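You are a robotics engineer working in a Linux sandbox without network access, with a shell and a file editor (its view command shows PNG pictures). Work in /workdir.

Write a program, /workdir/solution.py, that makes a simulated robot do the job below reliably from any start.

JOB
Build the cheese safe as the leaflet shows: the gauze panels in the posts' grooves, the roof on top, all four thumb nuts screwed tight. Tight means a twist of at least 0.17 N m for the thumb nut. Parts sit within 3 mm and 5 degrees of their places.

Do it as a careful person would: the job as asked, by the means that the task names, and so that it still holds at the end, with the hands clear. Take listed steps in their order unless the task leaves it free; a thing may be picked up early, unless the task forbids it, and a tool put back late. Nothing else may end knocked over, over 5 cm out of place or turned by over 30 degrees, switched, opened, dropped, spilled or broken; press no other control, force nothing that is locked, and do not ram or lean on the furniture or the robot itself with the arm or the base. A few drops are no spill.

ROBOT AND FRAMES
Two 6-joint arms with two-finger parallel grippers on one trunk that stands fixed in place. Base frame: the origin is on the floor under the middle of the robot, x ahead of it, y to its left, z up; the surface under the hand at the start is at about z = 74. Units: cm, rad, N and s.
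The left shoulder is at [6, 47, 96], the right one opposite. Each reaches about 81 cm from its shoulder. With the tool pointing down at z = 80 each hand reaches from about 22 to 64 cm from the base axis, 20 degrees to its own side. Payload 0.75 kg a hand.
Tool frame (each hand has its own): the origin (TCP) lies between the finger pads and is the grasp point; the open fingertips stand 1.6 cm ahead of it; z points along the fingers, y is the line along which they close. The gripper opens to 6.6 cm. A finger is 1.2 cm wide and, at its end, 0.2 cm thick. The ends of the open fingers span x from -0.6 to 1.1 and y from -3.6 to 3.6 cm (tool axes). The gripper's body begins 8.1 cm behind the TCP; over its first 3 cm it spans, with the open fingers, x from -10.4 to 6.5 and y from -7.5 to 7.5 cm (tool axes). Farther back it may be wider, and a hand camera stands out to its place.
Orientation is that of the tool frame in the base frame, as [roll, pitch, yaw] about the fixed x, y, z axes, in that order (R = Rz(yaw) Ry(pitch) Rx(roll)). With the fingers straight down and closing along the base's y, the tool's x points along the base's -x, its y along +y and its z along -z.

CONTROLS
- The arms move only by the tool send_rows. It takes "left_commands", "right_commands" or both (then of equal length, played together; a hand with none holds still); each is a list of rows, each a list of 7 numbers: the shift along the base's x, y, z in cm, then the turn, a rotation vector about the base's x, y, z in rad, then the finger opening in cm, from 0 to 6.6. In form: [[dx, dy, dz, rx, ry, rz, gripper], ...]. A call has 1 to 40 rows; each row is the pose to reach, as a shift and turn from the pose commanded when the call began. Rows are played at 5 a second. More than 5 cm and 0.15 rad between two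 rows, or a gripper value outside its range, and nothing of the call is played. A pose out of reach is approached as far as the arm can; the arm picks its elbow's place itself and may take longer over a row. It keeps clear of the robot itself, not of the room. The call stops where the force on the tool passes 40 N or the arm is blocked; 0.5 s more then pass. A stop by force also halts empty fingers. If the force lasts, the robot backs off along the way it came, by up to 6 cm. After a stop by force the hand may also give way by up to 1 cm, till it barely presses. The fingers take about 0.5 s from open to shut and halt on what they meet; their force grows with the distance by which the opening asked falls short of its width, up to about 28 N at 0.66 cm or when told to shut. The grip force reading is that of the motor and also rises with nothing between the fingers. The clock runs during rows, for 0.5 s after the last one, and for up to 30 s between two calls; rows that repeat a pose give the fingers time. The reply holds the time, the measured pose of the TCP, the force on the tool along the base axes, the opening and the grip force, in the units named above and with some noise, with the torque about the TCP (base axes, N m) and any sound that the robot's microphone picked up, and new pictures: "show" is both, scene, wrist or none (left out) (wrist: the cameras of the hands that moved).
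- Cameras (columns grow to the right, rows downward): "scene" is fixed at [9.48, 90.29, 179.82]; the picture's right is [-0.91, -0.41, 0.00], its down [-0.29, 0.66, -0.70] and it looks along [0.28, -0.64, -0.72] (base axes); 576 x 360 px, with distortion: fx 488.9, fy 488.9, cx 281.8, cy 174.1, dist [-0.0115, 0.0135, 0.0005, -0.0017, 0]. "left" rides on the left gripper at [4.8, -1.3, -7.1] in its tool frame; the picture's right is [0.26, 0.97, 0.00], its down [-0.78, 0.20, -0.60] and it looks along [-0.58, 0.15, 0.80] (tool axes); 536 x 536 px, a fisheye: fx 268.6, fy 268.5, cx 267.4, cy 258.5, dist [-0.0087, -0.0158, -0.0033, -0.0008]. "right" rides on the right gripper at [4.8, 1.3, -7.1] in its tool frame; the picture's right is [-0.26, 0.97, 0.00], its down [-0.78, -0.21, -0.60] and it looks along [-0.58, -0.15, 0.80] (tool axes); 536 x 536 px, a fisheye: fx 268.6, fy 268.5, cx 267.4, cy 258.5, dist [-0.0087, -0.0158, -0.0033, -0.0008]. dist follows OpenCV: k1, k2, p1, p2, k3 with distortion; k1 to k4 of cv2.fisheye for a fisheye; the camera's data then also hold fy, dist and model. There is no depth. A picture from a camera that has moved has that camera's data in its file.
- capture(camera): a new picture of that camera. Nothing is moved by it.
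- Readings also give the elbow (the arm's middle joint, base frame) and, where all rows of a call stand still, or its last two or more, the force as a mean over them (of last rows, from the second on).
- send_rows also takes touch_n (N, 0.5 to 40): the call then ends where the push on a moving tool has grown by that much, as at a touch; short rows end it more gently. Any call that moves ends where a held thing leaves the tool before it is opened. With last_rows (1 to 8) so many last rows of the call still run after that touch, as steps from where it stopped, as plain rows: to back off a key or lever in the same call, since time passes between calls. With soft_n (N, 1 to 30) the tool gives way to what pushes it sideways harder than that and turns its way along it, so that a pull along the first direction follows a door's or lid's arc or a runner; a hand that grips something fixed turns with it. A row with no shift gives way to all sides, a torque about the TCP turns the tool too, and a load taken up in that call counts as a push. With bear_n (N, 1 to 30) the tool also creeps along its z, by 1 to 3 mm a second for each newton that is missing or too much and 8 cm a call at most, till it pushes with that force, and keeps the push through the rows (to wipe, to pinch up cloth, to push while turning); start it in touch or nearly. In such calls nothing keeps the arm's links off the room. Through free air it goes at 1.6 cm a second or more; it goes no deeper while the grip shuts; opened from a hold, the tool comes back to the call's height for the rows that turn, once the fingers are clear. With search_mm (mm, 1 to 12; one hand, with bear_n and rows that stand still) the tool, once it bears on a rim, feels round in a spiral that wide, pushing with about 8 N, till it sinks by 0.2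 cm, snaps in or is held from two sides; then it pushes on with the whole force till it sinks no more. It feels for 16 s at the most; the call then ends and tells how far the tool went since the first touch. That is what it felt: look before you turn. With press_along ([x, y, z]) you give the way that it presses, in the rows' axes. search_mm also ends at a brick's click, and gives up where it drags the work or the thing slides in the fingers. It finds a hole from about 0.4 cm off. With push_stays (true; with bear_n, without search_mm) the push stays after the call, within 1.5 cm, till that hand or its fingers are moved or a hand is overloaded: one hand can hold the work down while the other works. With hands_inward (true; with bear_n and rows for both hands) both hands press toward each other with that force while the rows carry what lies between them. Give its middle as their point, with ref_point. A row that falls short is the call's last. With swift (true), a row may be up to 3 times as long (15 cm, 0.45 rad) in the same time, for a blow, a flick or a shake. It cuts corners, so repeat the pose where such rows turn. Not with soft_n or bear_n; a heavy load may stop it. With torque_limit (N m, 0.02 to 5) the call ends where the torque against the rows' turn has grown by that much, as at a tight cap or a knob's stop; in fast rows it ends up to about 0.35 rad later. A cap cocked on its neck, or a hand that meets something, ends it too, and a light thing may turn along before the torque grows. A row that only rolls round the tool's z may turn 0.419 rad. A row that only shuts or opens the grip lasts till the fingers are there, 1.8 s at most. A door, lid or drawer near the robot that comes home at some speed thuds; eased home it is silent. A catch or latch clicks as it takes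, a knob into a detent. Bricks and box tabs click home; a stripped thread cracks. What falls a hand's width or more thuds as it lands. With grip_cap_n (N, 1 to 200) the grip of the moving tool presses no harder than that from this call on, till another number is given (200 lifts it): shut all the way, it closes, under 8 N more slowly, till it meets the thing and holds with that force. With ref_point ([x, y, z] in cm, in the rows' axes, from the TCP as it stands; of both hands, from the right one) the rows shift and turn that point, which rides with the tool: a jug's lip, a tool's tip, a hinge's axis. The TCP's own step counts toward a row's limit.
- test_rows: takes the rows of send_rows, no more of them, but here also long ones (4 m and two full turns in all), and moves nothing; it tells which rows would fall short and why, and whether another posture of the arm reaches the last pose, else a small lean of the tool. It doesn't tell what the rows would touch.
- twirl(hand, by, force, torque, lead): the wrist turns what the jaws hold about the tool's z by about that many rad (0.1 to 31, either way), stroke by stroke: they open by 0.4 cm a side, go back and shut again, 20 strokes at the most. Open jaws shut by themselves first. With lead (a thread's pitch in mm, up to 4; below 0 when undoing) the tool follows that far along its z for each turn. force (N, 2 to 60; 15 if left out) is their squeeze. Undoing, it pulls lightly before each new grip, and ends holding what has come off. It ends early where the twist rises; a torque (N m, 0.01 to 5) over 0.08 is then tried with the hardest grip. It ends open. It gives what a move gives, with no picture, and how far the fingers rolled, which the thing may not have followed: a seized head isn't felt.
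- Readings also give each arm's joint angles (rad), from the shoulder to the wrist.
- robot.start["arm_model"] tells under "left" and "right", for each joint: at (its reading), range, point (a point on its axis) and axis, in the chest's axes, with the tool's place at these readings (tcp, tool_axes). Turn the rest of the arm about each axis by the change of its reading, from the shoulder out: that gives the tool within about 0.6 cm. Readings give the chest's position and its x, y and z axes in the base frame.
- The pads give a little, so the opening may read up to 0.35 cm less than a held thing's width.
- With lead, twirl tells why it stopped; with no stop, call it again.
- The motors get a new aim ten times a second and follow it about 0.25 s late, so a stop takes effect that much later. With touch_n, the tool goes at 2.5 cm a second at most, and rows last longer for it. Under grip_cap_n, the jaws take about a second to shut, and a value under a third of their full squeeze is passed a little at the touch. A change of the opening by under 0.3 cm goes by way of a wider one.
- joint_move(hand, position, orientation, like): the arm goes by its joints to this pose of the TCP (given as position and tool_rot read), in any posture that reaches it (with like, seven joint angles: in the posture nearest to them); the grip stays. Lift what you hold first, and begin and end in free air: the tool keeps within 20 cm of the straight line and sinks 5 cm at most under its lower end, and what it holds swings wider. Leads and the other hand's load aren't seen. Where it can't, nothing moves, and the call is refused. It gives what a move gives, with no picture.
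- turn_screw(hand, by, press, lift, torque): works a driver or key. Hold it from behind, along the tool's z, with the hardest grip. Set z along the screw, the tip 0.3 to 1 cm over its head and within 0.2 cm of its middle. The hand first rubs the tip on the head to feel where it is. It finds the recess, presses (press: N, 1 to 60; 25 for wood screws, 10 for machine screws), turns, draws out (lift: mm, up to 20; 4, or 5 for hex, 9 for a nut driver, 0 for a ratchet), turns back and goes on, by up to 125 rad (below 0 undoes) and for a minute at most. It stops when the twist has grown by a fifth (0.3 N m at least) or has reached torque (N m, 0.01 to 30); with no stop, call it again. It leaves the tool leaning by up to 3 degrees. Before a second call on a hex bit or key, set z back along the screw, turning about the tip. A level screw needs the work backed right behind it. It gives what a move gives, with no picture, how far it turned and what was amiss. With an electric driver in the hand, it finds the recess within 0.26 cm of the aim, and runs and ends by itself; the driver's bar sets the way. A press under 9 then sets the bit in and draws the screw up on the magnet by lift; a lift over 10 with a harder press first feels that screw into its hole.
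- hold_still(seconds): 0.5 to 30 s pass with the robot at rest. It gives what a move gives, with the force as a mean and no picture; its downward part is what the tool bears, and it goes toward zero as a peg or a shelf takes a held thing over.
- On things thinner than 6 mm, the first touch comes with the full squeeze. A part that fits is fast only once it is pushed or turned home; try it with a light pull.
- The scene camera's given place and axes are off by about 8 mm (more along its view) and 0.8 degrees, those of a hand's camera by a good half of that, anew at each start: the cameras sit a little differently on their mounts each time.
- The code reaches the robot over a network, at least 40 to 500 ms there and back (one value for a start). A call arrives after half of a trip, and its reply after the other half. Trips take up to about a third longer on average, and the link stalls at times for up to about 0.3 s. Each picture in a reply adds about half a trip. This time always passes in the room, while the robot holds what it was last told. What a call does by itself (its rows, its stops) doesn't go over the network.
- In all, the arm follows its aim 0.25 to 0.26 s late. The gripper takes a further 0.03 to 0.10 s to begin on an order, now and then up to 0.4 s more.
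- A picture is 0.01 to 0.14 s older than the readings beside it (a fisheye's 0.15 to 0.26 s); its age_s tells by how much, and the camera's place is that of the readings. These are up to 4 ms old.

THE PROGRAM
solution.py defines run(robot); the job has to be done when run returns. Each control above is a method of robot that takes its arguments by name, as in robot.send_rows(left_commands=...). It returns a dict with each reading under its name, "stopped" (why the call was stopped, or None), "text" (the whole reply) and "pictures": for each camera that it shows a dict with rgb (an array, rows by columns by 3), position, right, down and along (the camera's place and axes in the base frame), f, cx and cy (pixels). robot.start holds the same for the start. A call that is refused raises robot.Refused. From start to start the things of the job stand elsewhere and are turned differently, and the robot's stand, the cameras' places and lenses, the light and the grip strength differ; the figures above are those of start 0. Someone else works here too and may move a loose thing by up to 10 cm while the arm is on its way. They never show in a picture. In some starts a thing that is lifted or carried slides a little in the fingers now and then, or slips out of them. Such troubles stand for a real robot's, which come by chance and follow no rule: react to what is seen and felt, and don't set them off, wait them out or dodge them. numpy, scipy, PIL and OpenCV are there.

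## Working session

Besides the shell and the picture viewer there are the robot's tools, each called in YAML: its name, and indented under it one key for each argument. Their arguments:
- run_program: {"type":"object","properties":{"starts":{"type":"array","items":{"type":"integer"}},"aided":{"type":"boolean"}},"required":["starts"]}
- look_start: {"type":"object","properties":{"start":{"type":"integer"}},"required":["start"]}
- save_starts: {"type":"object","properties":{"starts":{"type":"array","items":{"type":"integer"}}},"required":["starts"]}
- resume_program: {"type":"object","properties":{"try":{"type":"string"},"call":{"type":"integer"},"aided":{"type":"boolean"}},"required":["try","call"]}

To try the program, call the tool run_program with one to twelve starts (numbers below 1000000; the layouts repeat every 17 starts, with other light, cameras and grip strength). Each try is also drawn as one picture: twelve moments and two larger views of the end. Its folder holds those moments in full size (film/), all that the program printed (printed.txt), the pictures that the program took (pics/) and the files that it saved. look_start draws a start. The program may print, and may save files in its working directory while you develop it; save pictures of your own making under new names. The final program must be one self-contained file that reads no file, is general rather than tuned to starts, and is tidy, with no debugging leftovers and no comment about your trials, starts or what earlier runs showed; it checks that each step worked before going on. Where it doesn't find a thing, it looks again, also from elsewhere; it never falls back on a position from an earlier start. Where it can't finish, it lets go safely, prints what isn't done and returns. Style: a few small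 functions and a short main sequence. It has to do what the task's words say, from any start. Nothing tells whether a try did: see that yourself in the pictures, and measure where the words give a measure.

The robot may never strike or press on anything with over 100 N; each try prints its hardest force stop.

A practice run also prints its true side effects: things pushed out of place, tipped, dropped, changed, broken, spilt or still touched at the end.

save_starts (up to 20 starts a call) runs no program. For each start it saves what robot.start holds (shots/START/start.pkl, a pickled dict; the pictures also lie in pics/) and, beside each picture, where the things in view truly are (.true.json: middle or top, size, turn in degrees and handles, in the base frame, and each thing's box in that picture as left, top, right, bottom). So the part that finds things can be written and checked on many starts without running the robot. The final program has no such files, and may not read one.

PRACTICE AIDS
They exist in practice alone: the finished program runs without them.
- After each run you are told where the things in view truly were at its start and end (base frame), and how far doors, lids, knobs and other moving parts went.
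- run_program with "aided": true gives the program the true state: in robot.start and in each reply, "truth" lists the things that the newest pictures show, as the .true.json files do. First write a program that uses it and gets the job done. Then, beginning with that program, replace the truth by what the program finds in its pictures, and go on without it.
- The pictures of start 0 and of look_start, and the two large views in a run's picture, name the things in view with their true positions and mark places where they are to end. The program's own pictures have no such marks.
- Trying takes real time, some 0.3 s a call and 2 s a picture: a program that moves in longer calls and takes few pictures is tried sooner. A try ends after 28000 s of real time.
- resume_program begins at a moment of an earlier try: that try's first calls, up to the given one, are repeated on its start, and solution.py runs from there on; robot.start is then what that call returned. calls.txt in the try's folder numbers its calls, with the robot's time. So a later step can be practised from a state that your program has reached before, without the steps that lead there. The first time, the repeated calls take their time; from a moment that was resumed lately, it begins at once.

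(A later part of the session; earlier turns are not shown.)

```bash
cd /workdir; cat dev/job.py dev/devhead.py
```

```text
# ---------------------------------------------------------------- choosing grips

def obstacles(bench, place, *but):
    """Points on the edges of the things round a place."""
    eye = place + (0, 0, 100)
    points = np.concatenate([np.r_[b.outline(eye, 0.02)[0], apply(b.T, b.points)] for b in bench.things(*but)])
    return points[np.linalg.norm(points - place, axis=1) < 24]


def clearance(T, opening, points):
    """About how near the hand at T comes to the points."""
    x, y, z = apply(inv(T), points).T
    body = np.max([np.abs(x + 1.95) - 8.45, np.abs(y) - 7.5, z + 8.1], 0)
    camera = np.max([np.abs(x - 5) - 2, np.abs(y) - 3.5, z + 5.8], 0)
    fingers = np.max([np.abs(x - 0.2) - 1.1 + 0.3 * z, np.abs(y) - opening / 2 - 0.9 + 0.45 * z, z - 1.6], 0)
    return np.min([body, camera, fingers + 0.5], initial=9)


def effort(arm, T, lift, opening, points):
    """The cost of working at T and of lifting straight up from there; over 100 where it cannot be done."""
    cost = arm.strain(T)
    if cost < 100:
        room = clearance(T, opening, points)
        cost += arm.strain(raised(T, lift)) + 20 * (1 + T[2, 2]) + 100 * (room < 0.3) + 10 * max(0, 1.5 - room)
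    return cost


def ways_to_hold(bench, part, T, depth):
    """For each arm and grip, the least effort of handling the part at T, and the turn of the part that gives it."""
    points = obstacles(bench, T[:3, 3], part)
    turns = [pose(R=rot_z(2 * PI * k / part.turns)) for k in range(part.turns)]
    costs = np.array([[[effort(arm, T @ turn @ grip, depth + 1, part.opening, points) for turn in turns]
                       for grip in part.grips] for arm in bench.arms])
    return costs.min(2), np.array(turns)[costs.argmin(2)]


def route(bench, part, goals, stages=(), upright=False):
    """The cheapest way to a goal, with a new grip at a stage where needed: its cost, and the first leg's
    arm, grip on the part, seat, and grip on the seat."""
    def ways(seat):
        return ways_to_hold(bench, part, seat.T, seat.depth)

    here, turn = ways_to_hold(bench, part, part.T, part.seat.depth)
    legs = [(seat, *ways(seat)) for seat in goals]
    for _, costs, _ in legs if upright else ():
        costs[:, 1:] += 100
    if min((here + costs).min() for _, costs, _ in legs) > 25:
        last = np.min([costs for _, costs, _ in legs], 0)
        legs += [(seat, costs + 15 + (costs + last).min(), turns) for seat in stages for costs, turns in [ways(seat)]]
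    seat, costs, turns = min(legs, key=lambda leg: (here + leg[1]).min())
    a, g = np.unravel_index((here + costs).argmin(), here.shape)
    return (here + costs).min(), bench.arms[a], turn[a, g] @ part.grips[g], seat, turns[a, g] @ inv(turn[a, g])


# ---------------------------------------------------------------- picking and putting

RETRIES = ((0, 0), (0, 0), (0, 0.1), (0, -0.1), (0.1, 0), (-0.1, 0), (0, 0), (0.1, 0.17), (-0.1, -0.17), (0, 0))


def approach(bench, arm, body, grip, opening):
    """Hover over a grip and look. True if the body shows there; else it is looked for and False returned."""
    before = body.T
    bench.travel(arm, arm.column(body.T @ grip, (body.T @ grip)[2, 3] + 5)[-1], opening=opening, look=True)
    if body.root in bench.look(arm, body)[1]:
        return np.linalg.norm((body.T @ grip - before @ grip)[:3, 3]) < 2.0
    bench.travel(arm, arm.column(body.T @ grip, bench.top() + 14)[-1], look=True)
    if body.root not in bench.look(arm, body)[1]:
        body.root.found = False
        bench.survey()
    if not body.root.found:
        raise Failure('the %s is lost' % body.root.name)
    return False


def pick(bench, arm, part, grip):
    """Grip a part. False if it is not in the fingers then."""
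    if not approach(bench, arm, part, grip, part.opening):
        return False
    arm.move(*arm.line(part.T @ grip), speed=0.5)
    arm.grip(0)
    note('say', 'pick', part.name, arm.hand, untwist(inv(part.T @ grip) @ arm.tool.T), arm.gap)  # DEV
    part.root.doubt(NUDGED)
    if abs(arm.gap - part.width) > 0.25:
        arm.grip(part.opening)
        return False
    shift = untwist(inv(arm.tool.T) @ part.T @ grip) * (1, 0, 1, 0, 1, 0)
    part.put(arm.tool.T @ twist(shift) @ inv(grip), arm.tool, sigmas(0.15, 0.1, 0.02, 0.03))
    arm.held = part
    lift = part.seat.depth + 1
    arm.move(*arm.line(raised(arm.tool.T, lift)), speed=0.4)
    return True


def entry(part, depth):
    """Poses in the seat's frame that lead a part in. A panel goes in corner first and makes room for the other corner."""
    if part.name != 'panel':
        return [pose((0, 0, depth + z)) for z in (1.6, 0.7, -0.9 if depth else -0.15)]
    tilt = rot_y(0.45 / part.points[:, 0].max())
    return [pose((x, 0, depth + z), tilt) for x, z in ((-0.17, 1.8), (-0.17, 0), (0.25, -0.05), (0.25, -1.2))]


def lower(bench, arm, seat, turn):
    """Line the held part up over its seat, see that it enters, and push it home. False if it leaves the fingers."""
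    part = arm.held
    steps = entry(part, seat.depth)

    def goal(step):
        return seat.T @ step @ turn @ inv(part.state)

    def observe(turned):
        part.loosen(0.05, turned)
        bench.look(arm, seat.parent)
        if part is bench.roof:
            bench.look(bench.watch(arm, seat.T[:3, 3]), seat.parent)
        note('say', 'at', part.name, untwist(inv(seat.T) @ part.T @ inv(turn)), part.height(seat), 'in hand', inv(part.state)[:3, 3], 'lean %.0f' % np.degrees(np.arccos(-part.state[2, 2])), arm.gap, arm.reply[arm.hand + '_contact_force'])  # DEV

    def sinks(path, speed):
        arm.move(*map(goal, path), speed=speed, free=False, look=True)
        observe(0.08)
        return part.height(seat) < max(seat.depth - 0.35 if path[-1][2, 3] > 0 else 0.35, 0.35)

    for x, y in RETRIES:
        if np.linalg.norm((part.T - seat.T)[:2, 3]) > 2:
            bench.travel(arm, arm.nearest(goal(steps[0]), REACH - 0.5), look=True)
        else:
            arm.move(*arm.line(raised(arm.tool.T, (seat.T @ steps[0] - part.T)[2, 3])), goal(steps[0]), speed=0.4, look=True)
        observe(0.02)
        if abs(arm.gap - part.width) > 0.3:
            return False
        if np.linalg.norm((part.T - seat.T)[:2, 3]) < 2 and sinks([pose((x, y, 0)) @ step for step in steps], 0.15):
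            if not seat.depth or sinks([pose((0, 0, z)) for z in np.linspace(steps[-1][2, 3], -0.35, 5)[1:]], 0.35):
                return True
        if seat.parent:
            seat.parent.root.doubt(NUDGED)
    raise Failure('the %s does not go into its place' % part.name)


def release(bench, arm, seat, turn):
    """Let go of the held part in its seat, rise and look at it."""
    part, arm.held = arm.held, None
    arm.grip(part.opening)
    part.put(seat.T @ turn, seat.parent, SEATED if seat.depth else sigmas(0.2, 0.02, 0.001, 0))
    part.seat = seat
    part.root.doubt(NUDGED)
    arm.move(*arm.column(arm.tool.T, arm.tool.T[2, 3] + 6), speed=0.6, look=True)
    bench.look(arm, part)
    note('say', 'placed', untwist(inv(seat.T @ turn) @ part.T), part.score, part.count)  # DEV


def bring(bench, part, goals, stages=(), upright=False, finish=release):
    """Move a part to one of the goals, and finish there."""
    for _ in range(7):
        cost, arm, grip, seat, turn = route(bench, part, goals, stages, upright)
        note('say', 'route', part.name, cost, arm.hand, 'lean', np.degrees(np.arccos(-grip[2, 2])), seat.T[:3, 3], seat in goals)  # DEV
        if cost > 100:
            raise Failure('the %s cannot be reached' % part.name)
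        if pick(bench, arm, part, grip):
            if not lower(bench, arm, seat, turn):
                raise Failure('the %s slipped out' % part.name)
            if seat in goals:
                return finish(bench, arm, seat, turn)
            release(bench, arm, seat, turn)
    raise Failure('the %s could not be moved' % part.name)


# ---------------------------------------------------------------- sliding the base to where the arms can build on it

WALL_OPENING = 2.5


def flat(T):
    return complex(*T[:2, 3])


def cells(places):
    """The map's cells at places given as x + iy."""
    return tuple(np.clip(np.round((part - GRID[0, 0, k]) / CELL).astype(int), 0, GRID.shape[k] - 1)
                 for k, part in enumerate((places.real, places.imag)))


def room_round(bodies):
    """For each cell, about how far it is from the bodies."""
    points = np.dstack([GRID, np.full(GRID.shape[:2], TABLE_Z + 0.4)])
    return np.min([b.gap(points) for b in bodies], 0)


def front_edge(bench):
    """Where the table begins, but never close to the robot's stand."""
    x, band = GRID[:, 0, 0], bench.bare[:, np.abs(GRID[0, :, 1] - 5) < 35]
    beyond = (x < 40) & (8 * (band > 0).sum(1) < (band < 0).sum(1))
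    return np.max(x[beyond] + CELL, initial=21)


def overreach(hand, place, z, along=0, lean=0.0):
    """The cost of the stretch for work at a place, with the tool leaning either way along a line."""
    radius = np.min([abs(place + s * along * HAND * np.sin(lean) - complex(*shoulder(hand)[:2])) for s in (-1, 1)], 0)
    stretch = np.hypot(radius, z + HAND * np.cos(lean) - shoulder(hand)[2])
    return np.maximum(stretch - 55, 0) ** 2 + 30 * np.maximum(stretch - 58, 0) ** 2


def from_base(points, place, turn):
    """How far points lie from the base if it stands at that place and turn."""
    p = (points - place) / turn
    return np.hypot(np.maximum(abs(p.real) - 10.7, 0), np.maximum(abs(p.imag) - 8.7, 0))


def choose_site(bench):
    """The best pose for the base that it can be slid to, what is gained by that, and the nuts that are in the way."""
    start, yaw = flat(bench.base.T), heading(bench.base.T)
    x, y, angle = np.reshape(np.meshgrid(np.arange(-24, 9), np.arange(-15, 25), np.radians(np.arange(-90, 91, 10))), (3, -1, 1))
    place, turn = start + x + 1j * y, np.exp(1j * (yaw + angle))
    corners = CORNERS @ (1, 1j)
    sides = np.roll(corners, -1) - corners
    studs = np.min([overreach(hand, place + turn * corners, 90.5) for hand in SIDE], 0)
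    panels = overreach('left', place + turn * (corners + sides / 2), 96.5, turn * sides / abs(sides), 0.2)
    roof = np.min([overreach('right', place, 91.5, turn, lean) + 25 * lean for lean in (0.35, 0.52, 0.7)], 0)
    inside = (place + turn * corners).real.min(1) - front_edge(bench)
    cost = (studs + panels).sum(1) + roof[:, 0] + np.maximum(3.5 - inside, 0) ** 2 / 2 + 30 * np.maximum(0.5 - inside, 0) ** 2
    cost += 0.05 * np.hypot(x, y)[:, 0] + abs(angle[:, 0])
    rim = (corners[:, None] + sides[:, None] * np.arange(8) / 8).ravel()
    rim = rim.real * 10.7 / 8.5 + 1j * rim.imag * 8.7 / 6.5
    room, outer = room_round(bench.large[1:]), (start + np.exp(1j * yaw) * rim).real.max()
    nuts = [nut for nut in bench.nuts if nut.found]
    in_way = np.zeros((len(place), len(nuts)), bool)
    for share in (0.3, 0.5, 0.7, 0.85, 1):
        at, by = start + share * (place - start), np.exp(1j * (yaw + share ** 2 * angle))
        least = room[cells(at + by * rim)].min(1)
        cost += 4 * np.maximum(1 + share - least, 0) ** 2 + 150 * (least < 0.1) + np.maximum((at + by * rim).real.max(1) - outer, 0) ** 2
        in_way |= from_base(np.array([flat(nut.T) for nut in nuts]), at, by) < (2 if share < 1 else 4.5)
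    best = (cost + 6 * in_way.sum(1)).argmin()
    stay = (abs(x) + abs(y) + abs(angle)).argmin()
    note('say', 'site', place[best], np.degrees(yaw + angle[best]), cost[best], cost[stay], 'edge', front_edge(bench), studs[best], panels[best])  # DEV
    site = pose((place[best, 0].real, place[best, 0].imag, bench.base.T[2, 3]), rot_z(yaw + angle[best, 0]))
    return site, cost[stay] - cost[best], [nut for nut, near in zip(nuts, in_way[best]) if near]


def free_spots(bench, near, site, count=10):
    """Seats on bare table, clear of the things and of the base's site, nearest first."""
    places = GRID @ (1, 1j)
    free = cv2.erode((bench.bare > 0).astype(np.uint8), np.ones((13, 13))) & (room_round(bench.large) > 5) & (room_round(bench.nuts) > 5)
    free &= from_base(places, flat(site), np.exp(1j * heading(site))) > 11
    spots = sorted(places[::10, ::10][free[::10, ::10] > 0], key=lambda p: abs(p - flat(near.T)))
    return [Seat(None, pose((p.real, p.imag, TABLE_Z))) for p in spots[:count]]


def on_way(start, end, share):
    """A pose on the base's way: it moves off first and turns later."""
    return pose(start[:3, 3] + share * (end - start)[:3, 3], rot_z(heading(start) + share ** 2 * heading(end @ inv(start))))


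def wall_grip(bench, site):
    """The arm and the grip on the thin wall beside a socket that get the base farthest on its way, and how far."""
    shares, options = np.linspace(0, 1, 5), []
    stops, points = [on_way(bench.base.T, site, share) for share in shares], obstacles(bench, bench.base.T[:3, 3], bench.base)
    for corner, out in ((corner, np.sign(corner) * axis) for corner in CORNERS for axis in np.eye(2)):
        for grip in grips(0, np.degrees(np.arctan2(out[1], out[0])) + np.array([-90, 90]), (0, 10), back=0.26, up=0.77):
            grip = pose(np.r_[corner + 1.52 * out, 0]) @ grip
            for arm in bench.arms:
                costs = np.maximum.accumulate([effort(arm, T @ grip, 1.5, WALL_OPENING, points) for T in stops])[1:]
                costs += 100 * np.cumsum(np.abs(np.diff([arm.angles(T @ grip)[5] for T in stops])) > 2)
                options += [(cost + 80 * (1 - share), arm, grip, T) for cost, share, T in zip(costs, shares[1:], stops[1:])]
    cost, arm, grip, end = min(options, key=lambda option: option[0])
    note('say', 'slide', cost, np.linalg.norm(end - site), arm.hand, grip[:3, 3])  # DEV
    if cost > 100:
        raise Failure('the base cannot be reached')
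    return arm, grip, end


def slide(bench, site):
    """Pinch the base at a socket and slide it toward the site."""
    base = bench.base
    arm, grip, end = wall_grip(bench, site)
    if not approach(bench, arm, base, grip, WALL_OPENING):
        return
    arm.move(*arm.line(raised(base.T @ grip, 1.5)), base.T @ grip, speed=0.3, free=False)
    note('say', 'in', untwist(inv(base.T @ grip) @ arm.tool.T))  # DEV
    if (arm.tool.T - base.T @ grip)[2, 3] < 0.35:
        arm.grip(0)
        goal = raised(arm.tool.T, 0.15)
        for _ in range(3):
            start, hold = base.T, inv(base.T) @ arm.tool.T
            poses = [on_way(start, end, share) @ inv(start) @ goal for share in np.linspace(0.1, 1, 10)]
            if np.linalg.norm(untwist(inv(start) @ end) * (1, 1, 0, 0, 0, 10)) < 0.7 or arm.strain(poses[-1]) > 100:
                break
            goal = poses[-1]
            arm.move(*poses, speed=0.5, free=False, look=True)
            T = arm.tool.T @ inv(hold)
            base.put(pose(np.r_[T[:2, 3], start[2, 3]], rot_z(heading(T))), None, ASTRAY)
            bench.look(arm, base)
            note('say', 'slid', untwist(inv(end) @ T), untwist(inv(end) @ base.T), arm.gap, arm.reply[arm.hand + '_contact_force'])  # DEV
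        arm.ease()
        arm.grip(WALL_OPENING)
        base.doubt(ASTRAY)
    arm.move(*arm.line(raised(arm.tool.T, 1.5)), *arm.column(raised(arm.tool.T, 1.5), bench.top() + 8), speed=0.6, look=True)
    bench.look(arm, base)


def place_base(bench):
    if len(bench.vacant(bench.sockets)) < 4:
        return
    for _ in range(8):
        site, gain, in_way = choose_site(bench)
        if in_way:
            bring(bench, in_way[0], free_spots(bench, in_way[0], site))
        elif gain > 4:
            slide(bench, site)
        else:
            return
    raise Failure('the base could not be brought within reach')


# ---------------------------------------------------------------- the leaflet's steps

def set_posts(bench):
    for socket in bench.vacant(bench.sockets):
        stages = [Seat(bench.base, s.state @ pose(R=rot_z(k * PI / 2)), s.depth)
                  for s in bench.vacant(bench.sockets) if s is not socket for k in range(4)]
        post = min((p for p in bench.posts if p.seat not in bench.sockets), key=lambda p: route(bench, p, [socket], stages[-4:])[0])
        bring(bench, post, [socket], stages)
        note('state', bench)  # DEV


def set_panels(bench):
    for groove in bench.vacant(bench.grooves):
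        long = abs(groove.state[1, 3]) > 1
        bring(bench, next(p for p in bench.panels if p.seat not in bench.grooves and (p.points.max(0)[0] > 7) == long), [groove])
        note('state', bench)  # DEV


def set_roof(bench):
    if bench.vacant([bench.crown]):
        bring(bench, bench.roof, [bench.crown])


def tighten(bench, arm, seat, turn):
    for _ in range(4):
        z = arm.tool.T[2, 3]
        arm.read(arm.robot.twirl(hand=arm.hand, by=31, force=15, torque=0.22, lead=1))
        note('say', 'twirl', arm.tool.T[2, 3] - z, arm.gap, extra(arm.reply))  # DEV
        if arm.reply['stopped'] or arm.reply['fingers rolled'] < 25:
            break
    arm.aim, arm.samples = arm.neutral(), 0
    release(bench, arm, seat, raised(turn, ROOF_THICKNESS - STUD_HEIGHT))


def set_nuts(bench):
    stages = [Seat(bench.roof, pose((x, y, ROOF_THICKNESS))) for x in (-3.5, 3.5) for y in (-5.5, 5.5)]
    for stud in bench.vacant(bench.studs):
        nut = min((n for n in bench.nuts if n.seat not in bench.studs), key=lambda n: abs(flat(n.T) - flat(stud.T)))
        bring(bench, nut, [stud], stages, upright=True, finish=tighten)
        note('state', bench)  # DEV


def main(robot):
    bench = Bench(robot)
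    try:
        if not note('resume', bench):  # DEV
            bench.survey()
        if any(not body.found for body in bench.large):
            raise Failure('not found: ' + ', '.join(body.name for body in bench.missing()))
        for step in (place_base, set_posts, set_panels, set_roof, set_nuts):
            step(bench)
            note('state', bench)  # DEV
    except Failure as failure:
        print('Not done:', failure)
    for arm in bench.arms:
        bench.park(arm)


import pickle, time, os
LOG = []
RESUME = None
np.set_printoptions(precision=2, suppress=True, linewidth=200)
D = np.radians
def fmt(a):
    if isinstance(a, (float, np.floating)): return '%.2f' % a
    if isinstance(a, np.ndarray) and a.shape == (6,): return '[%.2f %.2f %.2f|%.0f %.0f %.0f]' % (*a[:3], *(1e3 * a[3:]))
    return str(a)
def say(*a):
    with open('trace.txt', 'a') as f: print('c%d t%.0f' % (Spy.calls, Spy.clock), *map(fmt, a), file=f)
def note(kind, *a):
    if kind == 'move':
        arm, T, way, lead, usual = a
        LOG.append(dict(kind=kind, h=arm.hand, q=arm.joints.q, goal=arm.angles(T), way=way, lead=lead, usual=usual, force=arm.reply[arm.hand + '_contact_force']))
    if kind == 'view':
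        view, arm, used, shown = a
        im = cv2.resize(view.rgb.astype(np.uint8), None, fx=1.5, fy=1.5, interpolation=cv2.INTER_CUBIC)
        for uv, good, _ in view.drawn.values():
            for p, g in zip(uv, good): cv2.circle(im, np.int32(((p + .5) * 1.5 - .5) * 16), 12, (0, 255, 0) if g else (255, 0, 0), -1, cv2.LINE_AA, 4)
        cv2.imwrite('v%03d.jpg' % Spy.calls, im[..., ::-1], [1, 88])
        say('  view', arm.hand[0], 'fing %.2f' % np.mean([f.score for f in arm.fingers]), ' '.join(
            ('' if r in shown else 'LOST') + '(' + ' '.join('%s:%.2f/%d' % (b.name, b.score, b.count) for b in r.family() if b.count) + ')' for r in used))
    if kind == 'say': say(*a)
    if kind == 'search': say('  search', a[0].name, a[1], np.round(a[2], 2))
    if kind == 'state': pickle.dump(dump_state(a[0]), open('state%03d.pkl' % Spy.calls, 'wb')); say('STATE', Spy.calls)
    if kind == 'before':
        LOG.append(dict(kind=kind, call=Spy.calls, state=dump_state(a[0]), h=a[1].hand))
    if kind == 'resume' and RESUME:
        load_state(a[0], pickle.load(open(RESUME, 'rb'))); return True
class Spy:
    calls = 0; clock = 0
    def __init__(s, robot): s.robot = robot; s.start = robot.start; s.Refused = robot.Refused; s.t0 = time.time()
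    def __getattr__(s, name):
        def call(**kw):
            t = time.time(); r = getattr(s.robot, name)(**kw); Spy.calls += 1; Spy.clock = r['clock']
            LOG.append(dict(kind='call', name=name, kw=kw, reply=r, real=time.time() - t))
            if r.get('stopped'): say('  STOP', r['stopped'])
            if r.get('sound'): say('  SOUND', r['sound'])
            return r
        return call
def run(robot):
    robot = Spy(robot)
    try: main(robot)
    finally:
        print('calls', Spy.calls, 'clock', round(Spy.clock), 'real', round(time.time() - robot.t0), 'in calls', round(sum(l.get('real', 0) for l in LOG)))
        pickle.dump(LOG, open('log.pkl', 'wb'))
def tpose(t, dz=0): return pose(np.array(t['centre']) + [0, 0, dz], rot_z(D(t['yaw'])))
def extra(r):
    skip = ('clock', 'left_', 'right_', 'chest', 'left joints', 'right joints', 'truth')
    return ' | '.join(l for l in r['text'].split('\n') if not l.startswith(skip))[:600]
def all_seats(b): return b.sockets + b.grooves + [b.crown] + b.studs
def dump_state(b):
    B = b.belief; ix = {id(f): i for i, f in enumerate(B.frames)}
    seat = lambda s: all_seats(b).index(s) if s in all_seats(b) else (ix.get(id(s.parent)), s.state, s.depth)
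    return dict(cov=B.cov.copy(), frames=[(f.state, ix.get(id(f.parent)), f.found, seat(f.seat) if hasattr(f, 'seat') else None) for f in B.frames],
                arms=[(a.aim, a.opening, a.joints.q, ix.get(id(a.held)), a.gap) for a in b.arms], bare=b.bare.astype(np.int8))
def load_state(b, S, read=True):
    B = b.belief; B.cov = S['cov'].copy(); fr = lambda p: None if p is None else B.frames[p]; b.bare = S['bare'].astype(float)
    for f, (s, p, k, seat) in zip(B.frames, S['frames']):
        f.state, f.parent, f.found = s, fr(p), k
        if seat is not None: f.seat = all_seats(b)[seat] if isinstance(seat, int) else Seat(fr(seat[0]), *seat[1:])
    for a, (aim, o, q, held, gap) in zip(b.arms, S['arms']):
        a.aim, a.opening, a.joints.q, a.held, a.gap = aim, o, q, fr(held), gap
        if read: a.read(a.reply); a.samples = 3
```

```bash
cd /workdir; cat dev/x2.py dev/dry.py dev/util.py dry.sh; ls runs
```

```text
def place_base(bench): pass
def roll_aims(arm, start, angle, step=0.41):
    n = int(abs(angle) / step) + 1
    return [start @ pose(R=rot_z(angle * (k + 1) / n)) for k in range(n)]
def raw(arm, aims, openings, **options):
    rows = [[*(T[:3, 3] - arm.aim[:3, 3]), *rotvec(T[:3, :3] @ arm.aim[:3, :3].T), o] for T, o in zip(aims, openings)]
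    arm.read(arm.robot.send_rows(**{arm.hand + '_commands': np.array(rows).tolist()}, **options))
    arm.aim, arm.opening, arm.stopped = aims[-1], openings[-1], arm.reply['stopped']
    if arm.stopped: arm.aim, arm.samples = arm.neutral(), 0
def report(tag, bench, arm, seat):
    r = arm.reply; t = r.get('truth') or []
    nut = [(x['centre'], x['yaw'], x['tilt']) for x in t if 'nut' in x['name'] and np.hypot(*(np.array(x['centre']) - seat.T[:3, 3])[:2]) < 2]
    roof = [(x['centre'], x['yaw']) for x in t if 'roof' in x['name']]
    say(tag, 'tz %.2f' % (-read_tool(r, arm.hand)[:3, 2] @ r[arm.hand + '_wrist_torque']), 'q6 %.3f' % arm.joints.q[5], 'lead6 %.0f' % (1e3 * (ik(arm.hand, arm.aim) - arm.joints.q)[5]),
        'gap', arm.gap, r[arm.hand + '_grip_force'], 'tool', apply(inv(seat.T), arm.tool.T[:3, 3]), r[arm.hand + '_contact_force'], nut, roof, extra(r))
COUNT = [0]
def tighten(bench, arm, seat, turn):
    COUNT[0] += 1; s = SIDE[arm.hand]
    spin = lambda: s * ik(arm.hand, arm.aim)[5]
    report('set', bench, arm, seat)
    aims = roll_aims(arm, arm.aim, 2.85 - spin()); raw(arm, aims, [0] * len(aims), torque_limit=0.25, show='wrist'); report('first', bench, arm, seat)
    arm.grip(3.5)
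    T = arm.tool.T.copy(); T[:3, 3] = seat.T[:3, 3] + (0, 0, 1.25); T[:3, :3] = down(heading(T) + PI)
    arm.move(T, speed=0.3, look=True); report('lowered', bench, arm, seat)
    try:
        for k in range(14):
            if COUNT[0] == 1:
                aims = [arm.aim] + roll_aims(arm, arm.aim, -2.85 - spin()); raw(arm, aims + aims[-1:] * 2, [3.5] * (len(aims) + 1) + [0]); report('back', bench, arm, seat)
                aims = roll_aims(arm, arm.aim, 5.7); raw(arm, aims, [0] * len(aims), torque_limit=0.15, show='wrist'); report('fwd', bench, arm, seat)
                if arm.stopped: break
            else:
                step, swift = (1.2, True) if k < 5 else (0.41, False)
                back = [arm.aim] + roll_aims(arm, arm.aim, -2.85 - spin(), step); back += back[-1:]
                fwd = back[-1:] + roll_aims(arm, back[-1], 5.7, step)
                try: raw(arm, back + fwd, [3.5] * len(back) + [2.3] * len(fwd), show='wrist', swift=swift)
                except arm.robot.Refused as e: say('refused', e); continue
                report('light', bench, arm, seat)
                if k == 12: break
        aims = [arm.aim] + roll_aims(arm, arm.aim, -2 - spin()); raw(arm, aims + aims[-1:] * 2, [3.5] * (len(aims) + 1) + [0]); report('back', bench, arm, seat)
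        if COUNT[0] == 1:
            for k in range(6):
                raw(arm, roll_aims(arm, arm.aim, 0.03), [0], show='wrist'); report('step', bench, arm, seat)
        else:
            aims = roll_aims(arm, arm.aim, 1.0, 0.04); raw(arm, aims, [0] * len(aims), torque_limit=0.22, show='wrist'); report('final', bench, arm, seat)
    except arm.robot.Refused as e: say('refused', e)
    release(bench, arm, seat, raised(turn, ROOF_THICKNESS - STUD_HEIGHT)); report('released', bench, arm, seat)
def set_nuts(bench):
    stages = [Seat(bench.roof, pose((x, y, ROOF_THICKNESS))) for x in (-3.5, 3.5) for y in (-5.5, 5.5)]
    for stud in bench.vacant(bench.studs)[2:]:
        nut = min((n for n in bench.nuts if n.seat not in bench.studs), key=lambda n: abs(flat(n.T) - flat(stud.T)))
        bring(bench, nut, [stud], stages, upright=True, finish=tighten)
        note('state', bench)  # DEV
# kinematic dry run of the job from the stored surveys: no pictures, perfect moves; reports near-collisions
exec(open('/workdir/dev/util.py').read())
src=open('/workdir/dev/devhead.py').read(); exec(src[src.index('def all_seats'):]); exec(src[src.index('def fmt'):src.index('def say')])
VERB='-v' in sys.argv
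def extra(r): return ''
class Fake:
    def __init__(s,start): s.start=start; s.r=dict(start,pictures=None); s.t=0; s.calls=0; s.worst=(9,''); s.nv=0
    def put(s,h,T):
        s.r=dict(s.r); s.r[h+'_position']=T[:3,3]; s.r[h+'_tool_rot']=Rotation.from_matrix(T[:3,:3]).as_euler('xyz')
    def send_rows(s,**kw):
        for h in SIDE:
            rows=kw.get(h+'_commands')
            if not rows: continue
            A=bench.arms[h=='right']; T0=read_tool(s.r,h); rows=np.array(rows); assert len(rows)<=40
            pts=obstacles(bench,T0[:3,3],A.held) if 0 else np.concatenate([np.r_[b.outline(np.array([40,0,170.]),.015)[0]] for b in bench.things(A.held)])
            for r in rows:
                T=pose(T0[:3,3]+r[:3],Rotation.from_rotvec(r[3:6]).as_matrix()@T0[:3,:3]); Tt=fk(h,ik(h,T)+A.joints.state)@A.tool.state
                x,y,z=apply(inv(Tt),pts).T
                c=min(np.max([np.abs(x+1.95)-8.45,np.abs(y)-7.5,z+8.1],0).min(),np.max([np.abs(x-5)-2,np.abs(y)-3.5,z+5.8],0).min())
                if c<s.worst[0]: s.worst=(round(c,1),'hand %s c%d %s'%(h,s.calls,A.held and A.held.name))
                if A.held and len(rows)>12 and kw.get('show'):
                    P=apply(Tt@A.held.state@inv(A.held.T),A.held.outline(np.array([40,0,170.]),.01)[0])
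                    c=min(b.gap(P).min() for b in bench.things(A.held))
                    if c<min(s.worst[0],.15) and np.linalg.norm(r[:3])>1.5: s.worst=(round(c,1),'load %s c%d'%(A.held.name,s.calls))
            s.put(h,T); s.r[h+'_finger_gap']=rows[-1,6] or s.width; s.t+=len(rows)*.2+.7; s.calls+=1
        return s.r
    def twirl(s,**kw): return dict(s.r,**{'fingers rolled':3})
def note(kind,*a):
    if kind=='say':
        if a[0]=='route': rb.width=dict(post=2.3,panel=.5,roof=1.8,nut=2.25)[a[1]]; line.append('%s%s%.0f%s:%.0f'%(a[1][:2],a[3][0].upper(),a[5],'' if a[-1] else '*',a[2]))
        if a[0]=='slide': rb.width=1.36; line.append('slide%s%.2f:%.0f'%(a[3][0].upper(),a[2],a[1]))
        if a[0]=='site': line.append('(%.0f,%.0f,%.0f c%.0f e%.0f)'%(a[1][0].real,a[1][0].imag,a[2][0],a[3],a[6]))
        if VERB: print(rb.calls,*map(fmt,a))
    if kind=='resume':
        global bench; bench=a[0]; load_state(bench,pickle.load(open(f'/workdir/dev/survey/{L}.pkl','rb')),False)
        for A in bench.arms: rb.put(A.hand,fk(A.hand,A.joints.q))
        for A in bench.arms: A.read(rb.r); A.aim=A.neutral()
        return True
Arm.play=lambda s,q:np.zeros((2,6))
def nolook(s,arm,wanted=None): rb.nv+=1; return None,s.things()
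Bench.look=nolook
for a in sys.argv[1:]:
    if a.endswith(".py"): exec(open(a).read())
for L in [int(a) for a in sys.argv[1:] if a.isdigit()]:
    rb=Fake(pickle.load(open(f'/workdir/shots/{L}/start.pkl','rb'))); line=[]; t0=time.time(); main(rb)
    print(L,' '.join(line),'| t%.0f c%d v%d'%(rb.t,rb.calls,rb.nv),rb.worst,'%.0fs'%(time.time()-t0),flush=True)
import os
os.environ['OMP_NUM_THREADS']=os.environ['OPENBLAS_NUM_THREADS']='1'
import json, pickle, glob, sys, time
import numpy as np
np.set_printoptions(precision=3,suppress=True,linewidth=200)
for _f in ('kin','shapes','vis','find','arm','bench','job'):
    if os.path.exists(f'/workdir/dev/{_f}.py'): exec(compile(open(f'/workdir/dev/{_f}.py').read(),f'/workdir/dev/{_f}.py','exec'))
D=np.radians
def load(path):
    p = json.load(open(path.replace('.png', '.json'))); p['rgb'] = cv2.imread(path)[..., ::-1].copy()
    return p
def read_pose(pic):
    U, _, V = np.linalg.svd(np.c_[pic['right'], pic['down'], pic['along']])
    return pose(pic['position'], U @ V)
def draw(v,s=1.5,crop=None,mask=False):
    im=v.rgb.astype(np.uint8).copy()
    if mask:
        vv,u=np.indices((268,268))*2.; f=(v.cast(v.camera.belief.bodies(),np.c_[u.ravel(),vv.ravel()])[1]==PAINT['finger']).reshape(268,268)
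        f=cv2.resize(f.astype(np.uint8),(536,536))|~v.open
        e=cv2.morphologyEx(f.astype(np.uint8),cv2.MORPH_GRADIENT,np.ones((2,2),np.uint8))>0; im[e]=(200,0,200)
    im=cv2.resize(im,None,fx=s,fy=s,interpolation=cv2.INTER_CUBIC)
    for uv,good,_ in v.drawn.values():
        for p,g in zip(uv,good): cv2.circle(im,np.int32(((p+.5)*s-.5)*16),12,(0,255,0) if g else (255,0,0),-1,cv2.LINE_AA,4)
    if crop: im=im[int(crop[1]*s):int(crop[3]*s),int(crop[0]*s):int(crop[2]*s)]
    return im
def save(ims,cols=2,out='/workdir/pics/m.png'):
    h=max(i.shape[0] for i in ims); w=max(i.shape[1] for i in ims)
    cols=min(cols,len(ims)); W=np.zeros((h*((len(ims)+cols-1)//cols),w*cols,3),np.uint8)
    for k,i in enumerate(ims): W[h*(k//cols):h*(k//cols)+i.shape[0],w*(k%cols):w*(k%cols)+i.shape[1]]=i
    cv2.imwrite(out,W[...,::-1])
def truth(s): return json.load(open(f'/workdir/shots/{s%17}/pics/000_scene.true.json'))['things']
def tpose(t,dz=0): return pose(np.array(t['centre'])+[0,0,dz],rot_z(D(t['yaw'])))

class Replay:
    def __init__(s,start): s.start=start
    class Refused(Exception): pass
def logged(run): return [l for l in pickle.load(open(glob.glob(f'/workdir/runs/{run}')[0]+'/log.pkl','rb')) if l['kind']=='call']
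def note(*a): pass
cd /workdir; (python3 dev/dry.py 0 1 2 3 4 5 6 7 > /tmp/a.txt 2>&1 & python3 dev/dry.py 8 9 10 11 12 13 14 15 16 > /tmp/b.txt 2>&1; wait); cat /tmp/a.txt /tmp/b.txt | sed 's/np.float64//' | cut -c1-600
002_start0
003_start1
003_start2
004_start3
005_start19
006_start19
007_start9
008_start9
009_start9
010_start9
011_start7
012_start34
012_start35
012_start36
012_start37
012_start38
012_start39
012_start40
012_start41
012_start42
013_start43
013_start44
013_start45
013_start46
013_start47
013_start48
013_start49
013_start50
014_start52
015_start52
016_start52
017_start52
018_start52
019_start26
020_start60
```

View /workdir/start0/pics/000_scene.png

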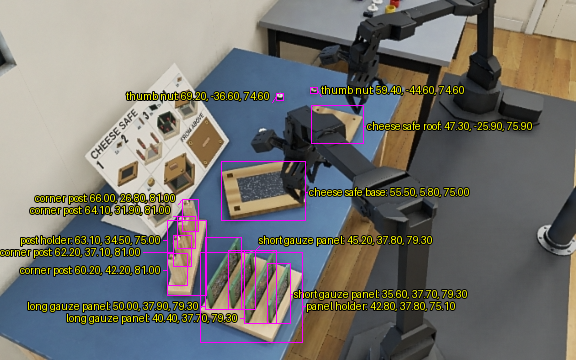

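```bash
cd /workdir; grep -v '  view' runs/020_start60/trace.txt | cut -c1-330 | head -150; ls runs/020_start60 | head -30
```

```text
c2 t7   search base 0.93 [1.   0.95]
c2 t7   search panel holder 0.52 [0.71 0.42]
c2 t7   search roof 0.73 [0.84 0.8 ]
c2 t7   search post holder 0.61 [0.22 0.2 ]
c3 t13   search post holder 0.85 [0.62 0.53]
c8 t42 STATE 8
c8 t42 route post 1.92 left lean 12.00 [47.87 10.85 75.98] True
c12 t56 pick post left [0.00 0.13 -0.04|-1 -2 -3] 2.33
c14 t66 at post [0.02 -0.01 2.82|7 -3 -1] 2.82 in hand [-0.23  0.02  8.69] lean 12 2.33 [1.7, -1.7, 4.5]
c15 t70 at post [0.07 0.01 0.43|-0 -8 -6] 0.44 in hand [-0.25  0.02  8.69] lean 13 2.33 [4.8, -3.8, 5.1]
c16 t73 at post [-0.03 0.03 -0.01|5 2 -2] -0.01 in hand [-0.24  0.01  8.68] lean 13 2.33 [-0.9, -0.7, 8.9]
c18 t77 placed [-0.03 0.00 -0.01|-1 2 -11] 0.62 195
c18 t77 STATE 18
c18 t77 route post 0.92 left lean 0.00 [46.43 23.81 75.98] True
c21 t90 pick post left [-0.10 0.06 0.09|2 -2 4] 2.29
c23 t97 at post [-0.01 0.17 3.02|9 7 18] 3.03 in hand [-0.35  0.01  8.51] lean 0 2.29 [3.4, -2.1, 4.2]
c24 t101 at post [0.06 0.00 0.37|2 -12 -6] 0.39 in hand [-0.31  0.02  8.47] lean 1 2.29 [1.3, -0.9, 4.0]
c25 t104 at post [-0.02 0.00 -0.00|-1 0 0] -0.00 in hand [-0.35  0.01  8.49] lean 1 2.29 [8.9, -5.0, 12.9]
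c27 t109 placed [-0.01 -0.02 0.01|-1 3 -10] 0.43 203
c27 t109 STATE 27
c27 t109 route post 0.93 left lean 0.00 [30.85  9.12 75.97] True
c30 t119 pick post left [0.01 0.06 -0.02|-0 -0 -0] 2.30
c32 t127 at post [0.16 -0.13 2.54|-3 -13 4] 2.55 in hand [0.37 0.03 9.11] lean 1 2.30 [2.5, -3.3, 4.8]
c33 t132 at post [-0.69 -0.02 0.40|-6 71 2] 0.46 in hand [0.34 0.02 9.17] lean 3 2.30 [-0.1, -2.4, 4.8]
c34 t136 at post [-0.61 -0.18 0.08|-9 55 2] 0.13 in hand [0.28 0.02 9.19] lean 7 2.30 [-1.9, 0.4, 11.3]
c36 t141 placed [0.02 -0.00 0.01|1 3 -0] 0.32 151
c36 t141 STATE 36
c36 t141 route post 0.45 left lean 0.00 [29.47 22.06 75.97] True
c39 t150 pick post left [-0.04 0.01 0.06|-4 1 3] 2.29
c41 t156 at post [-0.07 0.11 3.08|5 -1 16] 3.08 in hand [0.01 0.32 8.51] lean 0 2.29 [0.5, 0.2, 5.0]
c42 t160 at post [0.03 -0.03 0.33|-3 1 -0] 0.33 in hand [0.01 0.32 8.51] lean 0 2.29 [2.4, -1.1, 5.1]
c43 t164 at post [0.15 -0.20 0.07|-32 -1 -1] 0.10 in hand [-0.02  0.33  8.51] lean 2 2.29 [0.9, -1.4, 20.1]
c45 t169 placed [-0.03 -0.01 0.00|-1 1 -6] 0.48 160
c45 t169 STATE 45
c45 t169 STATE 45
c45 t169 route panel 0.79 left lean 0.00 [47.09 17.34 75.96] True
c48 t180 pick panel left [0.00 -0.02 0.03|-2 -0 0] 0.50
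c50 t186 at panel [-0.08 -0.10 11.65|-4 67 6] 12.04 in hand [-0.02  0.01  9.11] lean 1 0.50 [5.4, -2.3, 7.4]
c51 t190 at panel [0.23 0.01 8.47|-1 71 -5] 8.89 in hand [-0.04  0.03  9.15] lean 1 0.50 [3.5, -2.6, 5.7]
c52 t195 at panel [-0.11 -0.01 0.04|-4 4 -6] 0.06 in hand [-0.03  0.02  9.15] lean 1 0.50 [4.4, -3.2, 13.3]
c54 t200 placed [0.04 -0.04 0.00|1 5 -3] 0.73 273
c54 t200 STATE 54
c54 t200 route panel 0.86 left lean 0.00 [39.25  9.95 75.96] True
c57 t209 pick panel left [0.01 -0.00 -0.04|1 2 -1] 0.48
c59 t216 at panel [-0.07 -0.03 11.37|1 39 -3] 11.67 in hand [0.03 0.05 9.34] lean 1 0.48 [2.8, -2.4, 5.6]
c60 t221 at panel [-0.44 -0.06 8.82|-2 135 3] 9.87 in hand [0.01 0.03 9.48] lean 4 0.48 [3.1, -4.6, 7.8]
c61 t225 at panel [-0.20 0.02 11.57|2 70 2] 12.12 in hand [0.   0.02 9.52] lean 4 0.48 [15.7, -17.4, 3.2]
c62 t230 at panel [0.23 -0.01 8.65|2 63 -2] 9.14 in hand [-0.01  0.02  9.55] lean 4 0.48 [3.0, -3.8, 4.7]
c63 t234 at panel [0.18 -0.08 0.05|2 -12 -2] 0.14 in hand [0.   0.03 9.56] lean 4 0.48 [2.4, -3.0, 12.3]
c65 t239 placed [-0.02 -0.06 0.00|-1 -3 2] 0.73 282
c65 t239 STATE 65
c65 t239 route panel 0.83 left lean 0.00 [37.95 22.9  75.97] True
c68 t250 pick panel left [0.09 0.06 -0.02|-3 4 -4] 0.47
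c70 t257 at panel [-0.20 0.03 11.44|-2 71 2] 12.00 in hand [-0.   -0.01  9.22] lean 1 0.47 [3.3, -2.9, 5.3]
c71 t262 at panel [0.30 -0.03 8.63|-4 59 2] 9.10 in hand [ 0.03 -0.02  9.27] lean 1 0.47 [2.2, -2.1, 5.8]
c72 t266 at panel [-0.17 0.10 -0.12|7 17 -5] 0.02 in hand [ 0.07 -0.03  9.29] lean 2 0.47 [0.9, -2.8, 11.3]
c74 t271 placed [-0.04 -0.04 0.01|1 -5 2] 0.78 225
c74 t271 STATE 74
c74 t271 route panel 0.72 left lean 0.00 [30.16 15.58 75.96] True
c77 t282 pick panel left [0.03 0.04 -0.03|-3 -1 -4] 0.50
c79 t287 at panel [-0.31 0.13 11.71|-1 78 -2] 12.16 in hand [-0.03 -0.02  9.2 ] lean 0 0.50 [3.5, -1.7, 5.9]
c80 t292 at panel [1.63 0.31 9.04|11 -78 0] 9.50 in hand [-0.01 -0.03  9.31] lean 8 0.50 [2.1, -0.2, 13.7]
c81 t296 at panel [0.02 -0.02 11.48|-3 51 7] 11.78 in hand [ 0.01 -0.05  9.34] lean 10 0.50 [-8.6, 13.5, -5.2]
c82 t300 at panel [0.79 0.09 8.92|8 16 6] 9.01 in hand [ 0.04 -0.06  9.36] lean 13 0.50 [2.3, -2.2, 10.5]
c83 t304 at panel [-0.76 0.46 -0.27|1 9 -30] -0.22 in hand [ 0.04 -0.06  9.36] lean 13 0.50 [0.3, 2.4, 7.4]
c85 t310 placed [0.00 0.09 0.00|-12 0 -1] 0.04 293
c85 t310 STATE 85
c85 t310 STATE 85
c85 t310 route roof 13.71 left lean 40.00 [38.43 16.19 85.76] True
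c88 t319 pick roof left [0.17 0.02 0.22|2 1 3] 1.78
c91 t332 at roof [-0.32 -0.05 3.05|5 -7 12] 3.16 in hand [-0.08 -0.    2.62] lean 39 1.78 [-1.1, -0.9, 2.9]
c93 t338 at roof [-0.11 -0.02 0.52|7 4 5] 0.62 in hand [-0.1  -0.02  2.62] lean 39 1.78 [-0.2, -1.3, 2.5]
c95 t343 at roof [0.05 -0.08 0.13|4 4 -0] 0.20 in hand [-0.06 -0.01  2.62] lean 40 1.78 [-1.4, -2.5, 8.4]
c97 t348 placed [0.00 -0.00 -0.00|0 0 0] 0.26 161
c97 t348 STATE 97
c97 t348 route nut 27.49 right lean 30.00 [35.75 10.29 86.55] False
c101 t360 pick nut right [-0.12 0.05 0.04|-0 -4 0] 2.25
c103 t366 at nut [0.18 0.07 1.26|-9 5 -12] 1.28 in hand [-0.08 -0.14  1.98] lean 30 2.25 [3.4, 3.4, 4.8]
c104 t370 at nut [0.04 -0.13 0.03|-2 -0 1] 0.03 in hand [-0.08 -0.14  1.98] lean 30 2.25 [2.8, 5.8, 8.0]
c106 t375 placed [-0.06 0.02 -0.00|-0 -0 -0] 0.44 68
c106 t375 route nut 6.55 left lean 0.00 [31.06  8.99 87.37] True
c110 t389 pick nut left [-0.12 -0.09 -0.15|-1 -7 1] 2.35
c112 t393 at nut [0.15 -0.03 1.76|-6 -3 2] 1.77 in hand [ 0.06 -0.1   2.1 ] lean 0 2.35 [2.7, -3.8, 5.4]
c113 t396 at nut [0.00 0.02 -0.05|-0 -0 -2] -0.05 in hand [ 0.06 -0.1   2.1 ] lean 0 2.35 [2.5, -3.2, 5.3]
c113 t396 set tz 0.08 q6 0.088 lead6 -4 gap 2.35 33.00 tool [ 0.06 -0.09  2.05] [2.5, -3.2, 5.3] [([31.1, 8.9, 88.1], 93.0, 0)] [([38.8, 16.6, 87.7], 8.0)] 
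c114 t401 first tz 0.02 q6 -2.846 lead6 -4 gap 2.34 32.80 tool [-0.05 -0.04  1.92] [-0.9, 2.2, 3.4] [([31.1, 8.9, 87.9], -74.0, 1)] [([38.8, 16.5, 87.7], 8.0)] 
c116 t404 lowered tz 0.00 q6 -2.846 lead6 2 gap 3.56 0.10 tool [-0.02 -0.1   1.37] [2.6, -3.7, 5.7] [([31.0, 9.0, 87.9], -74.0, 0)] [([38.7, 16.6, 87.7], 7.0)] 
c117 t409 back tz 0.01 q6 2.849 lead6 1 gap 2.40 33.00 tool [-0.06  0.06  1.02] [-3.3, 8.4, -0.3] [([31.0, 9.0, 87.9], -74.0, 0)] [([38.7, 16.6, 87.7], 7.0)] 
c118 t413 fwd tz 0.06 q6 -2.841 lead6 -9 gap 2.40 33.10 tool [-0.09  0.    0.93] [-4.4, 5.9, 0.3] [([31.0, 9.0, 87.8], -40.0, 0)] [([38.7, 16.6, 87.7], 7.0)] 
c119 t417 back tz 0.03 q6 2.855 lead6 -5 gap 2.35 33.30 tool [-0.18  0.01  0.92] [-2.3, 4.6, 1.0] [([30.9, 9.0, 87.8], -40.0, 1)] [([38.5, 16.5, 87.7], 7.0)] 
c120 t421   STOP stopped in row 14 (left hand): the torque grew by the amount asked; the commanded pose is now the measured one
c120 t421 fwd tz -0.06 q6 -2.707 lead6 0 gap 2.24 32.70 tool [0.02 0.06 0.89] [-1.5, 2.2, -1.8] [([31.0, 9.1, 87.7], -7.0, 0)] [([38.5, 16.5, 87.7], 8.0)] stopped in row 14 (left hand): the torque grew by the amount asked; the commanded pose is now the measured one
c121 t426 back tz 0.01 q6 2.015 lead6 -15 gap 2.24 33.20 tool [0.06 0.09 1.  ] [-3.1, 7.0, 0.4] [([31.0, 9.0, 87.7], -7.0, 0)] [([38.5, 16.4, 87.7], 7.0)] 
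c122 t427 step tz 0.04 q6 1.993 lead6 -23 gap 2.24 32.80 tool [0.05 0.08 1.01] [-4.6, 8.1, -0.5] [([31.0, 9.0, 87.7], -9.0, 0)] [([38.5, 16.4, 87.7], 7.0)] 
c123 t428 step tz -0.01 q6 1.964 lead6 -24 gap 2.24 32.60 tool [0.04 0.07 1.01] [-4.2, 5.0, -1.0] [([31.0, 9.0, 87.7], -10.0, 0)] [([38.5, 16.4, 87.7], 7.0)] 
c124 t429 step tz 0.06 q6 1.934 lead6 -24 gap 2.24 33.20 tool [0.03 0.07 1.01] [0.4, 0.4, 0.6] [([31.0, 8.9, 87.7], -12.0, 0)] [([38.5, 16.4, 87.7], 7.0)] 
c125 t430 step tz 0.08 q6 1.904 lead6 -24 gap 2.24 33.30 tool [0.02 0.07 1.  ] [0.5, -2.0, 1.5] [([31.0, 8.9, 87.7], -14.0, 0)] [([38.5, 16.4, 87.7], 7.0)] 
c126 t431 step tz 0.09 q6 1.875 lead6 -25 gap 2.24 33.00 tool [0.03 0.06 1.01] [0.5, -0.1, 2.1] [([31.0, 8.9, 87.7], -15.0, 0)] [([38.5, 16.4, 87.7], 7.0)] 
c127 t432 step tz 0.06 q6 1.847 lead6 -27 gap 2.24 33.20 tool [0.03 0.05 1.  ] [-0.3, 1.0, -0.2] [([31.0, 8.9, 87.7], -17.0, 0)] [([38.5, 16.4, 87.7], 7.0)] 
c129 t436 placed [0.06 0.10 0.00|-0 0 0] 0.39 51
c129 t436 released tz 0.00 q6 1.850 lead6 -3 gap 3.94 0.00 tool [0.04 0.18 6.85] [-0.6, 2.3, -8.2] [([31.0, 9.0, 87.7], -17.0, 0)] [([38.5, 16.4, 87.7], 7.0)] 
c129 t436 STATE 129
c129 t436 route nut 31.29 right lean 30.00 [35.9  10.42 86.65] False
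c133 t450 pick nut right [-0.06 -0.04 0.13|1 3 -2] 2.37
c135 t456 at nut [0.02 0.18 1.25|7 -4 2] 1.26 in hand [-0.15 -0.08  1.87] lean 30 2.36 [-5.1, -14.1, -0.6]
c136 t460 at nut [-0.06 -0.02 0.03|-2 3 -1] 0.03 in hand [-0.15 -0.08  1.87] lean 30 2.36 [0.6, -0.4, 6.9]
c138 t464 placed [0.11 -0.05 0.00|0 -0 0] 0.47 68
c138 t464 route nut 6.72 left lean 0.00 [29.25 21.6  87.39] True
c142 t478 pick nut left [-0.12 0.02 0.01|-1 -6 -5] 2.36
c144 t482 at nut [0.01 -0.17 1.70|-6 -4 -1] 1.70 in hand [ 0.06 -0.1   1.94] lean 0 2.36 [2.2, -3.2, 5.8]
c145 t486 at nut [0.06 -0.02 -0.10|-4 -5 -3] -0.09 in hand [ 0.06 -0.1   1.94] lean 0 2.36 [2.0, -4.0, 9.0]
c145 t486 set tz -0.00 q6 -0.081 lead6 -2 gap 2.36 33.10 tool [ 0.11 -0.11  1.84] [2.0, -4.0, 9.0] [([29.3, 21.9, 87.9], 70.0, 0)] [([38.6, 16.3, 87.7], 7.0)] 
c146 t489 first tz 0.11 q6 -2.836 lead6 -14 gap 2.33 33.60 tool [0.02 0.07 1.76] [-6.1, 7.0, 4.8] [([29.4, 21.8, 87.9], -89.0, 1)] [([38.6, 16.3, 87.7], 7.0)] 
c148 t492 lowered tz -0.01 q6 -2.848 lead6 8 gap 3.50 0.00 tool [0.03 0.01 1.31] [1.3, -0.1, 4.7] [([29.4, 21.9, 87.9], -89.0, 0)] [([38.5, 16.4, 87.7], 7.0)] 
c148 t492 refused row 2 steps farther than a row can; nothing moved
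c148 t492 refused row 2 steps farther than a row can; nothing moved
c148 t492 refused row 2 steps farther than a row can; nothing moved
c148 t492 refused row 2 steps farther than a row can; nothing moved
c148 t492 refused row 2 steps farther than a row can; nothing moved
c149 t501 light tz -0.00 q6 -2.843 lead6 -7 gap 2.36 2.00 tool [-0.02  0.08  1.05] [-2.3, 3.2, 0.7] [([29.3, 21.9, 87.8], -6.0, 0)] [([38.5, 16.4, 87.7], 7.0)] 
c150 t507   STOP stopped in row 20 (left hand): the held thing left the tool; the commanded pose is now the measured one
c150 t507 light tz -0.03 q6 2.462 lead6 0 gap 2.45 5.50 tool [-0.03  0.09  1.03] [-0.1, 0.2, 0.6] [([29.3, 21.9, 87.8], -7.0, 0)] [([38.5, 16.4, 87.7], 7.0)] stopped in row 20 (left hand): the held thing left the tool; the commanded pose is now the measured one
c151 t512 light tz 0.01 q6 -2.828 lead6 -22 gap 2.32 2.50 tool [-0.03  0.07  1.  ] [-3.0, 3.9, 0.8] [([29.3, 21.9, 87.7], 42.0, 0)] [([38.5, 16.4, 87.7], 7.0)] 
c152 t518   STOP stopped in row 20 (left hand): the held thing left the tool; the commanded pose is now the measured one
c152 t518 light tz 0.08 q6 2.371 lead6 0 gap 2.32 2.00 tool [-0.05  0.06  1.  ] [1.3, -1.8, 1.9] [([29.3, 21.9, 87.7], 19.0, 0)] [([38.5, 16.4, 87.7], 7.0)] stopped in row 20 (left hand): the held thing left the tool; the commanded pose is now the measured one
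c153 t523 light tz -0.08 q6 -2.813 lead6 -37 gap 2.45 5.10 tool [-0.03  0.02  0.92] [0.2, 0.9, 0.6] [([29.3, 21.8, 87.6], 55.0, 0)] [([38.5, 16.4, 87.7], 7.0)] 
c154 t530 light tz 0.04 q6 -2.805 lead6 -45 gap 2.43 6.20 tool [-0.04  0.02  1.03] [-1.9, 2.5, -0.3] [([29.4, 21.8, 87.6], 100.0, 0)] [([38.6, 16.5, 87.7], 8.0)] 
c155 t538 light tz 0.06 q6 -2.813 lead6 -37 gap 2.39 4.30 tool [-0.05  0.04  0.99] [-2.8, 2.1, -0.4] [([29.4, 21.8, 87.5], 134.0, 0)] [([38.6, 16.5, 87.7], 8.0)] 
c156 t545 light tz 0.09 q6 -2.806 lead6 -44 gap 2.46 8.00 tool [-0.05  0.12  0.93] [-2.3, 0.6, 0.1] [([29.3, 21.9, 87.4], -82.0, 0)] [([38.6, 16.5, 87.7], 8.0)] 
c157 t550 back tz -0.00 q6 2.037 lead6 -37 gap 2.31 32.90 tool [-0.04  0.2   1.  ] [-5.0, 6.4, -0.1] [([29.2, 21.9, 87.4], -82.0, 1)] [([38.5, 16.6, 87.8], 8.0)] 
c158 t554   STOP stopped in row 8 (left hand): the torque grew by the amount asked; the commanded pose is now the measured one
c158 t554 final tz 0.10 q6 1.794 lead6 0 gap 2.31 33.20 tool [0.05 0.21 1.02] [1.2, -0.7, 0.3] [([29.3, 21.9, 87.4], -96.0, 0)] [([38.5, 16.5, 87.8], 8.0)] stopped in row 8 (left hand): the torque grew by the amount asked; the commanded pose is now the measured one
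c160 t558 placed [-0.02 0.02 0.00|-0 -0 -0] 0.44 54
c160 t558 released tz 0.04 q6 1.782 lead6 -3 gap 3.92 0.00 tool [-0.06  0.31  6.76] [0.1, 1.4, -8.6] [([29.3, 21.9, 87.4], -95.0, 0)] [([38.6, 16.5, 87.7], 8.0)] 
c160 t558 STATE 160
c160 t558 STATE 160
calls.txt
film
film.png
log.pkl
pics
printed.txt
solution.py
state008.pkl
state018.pkl
state027.pkl
state036.pkl
state045.pkl
state054.pkl
state065.pkl
state074.pkl
state085.pkl
state097.pkl
state129.pkl
state160.pkl
trace.txt
v002.jpg
v003.jpg
v004.jpg
v006.jpg
v007.jpg
v008.jpg
v010.jpg
v014.jpg
v015.jpg
v016.jpg
```

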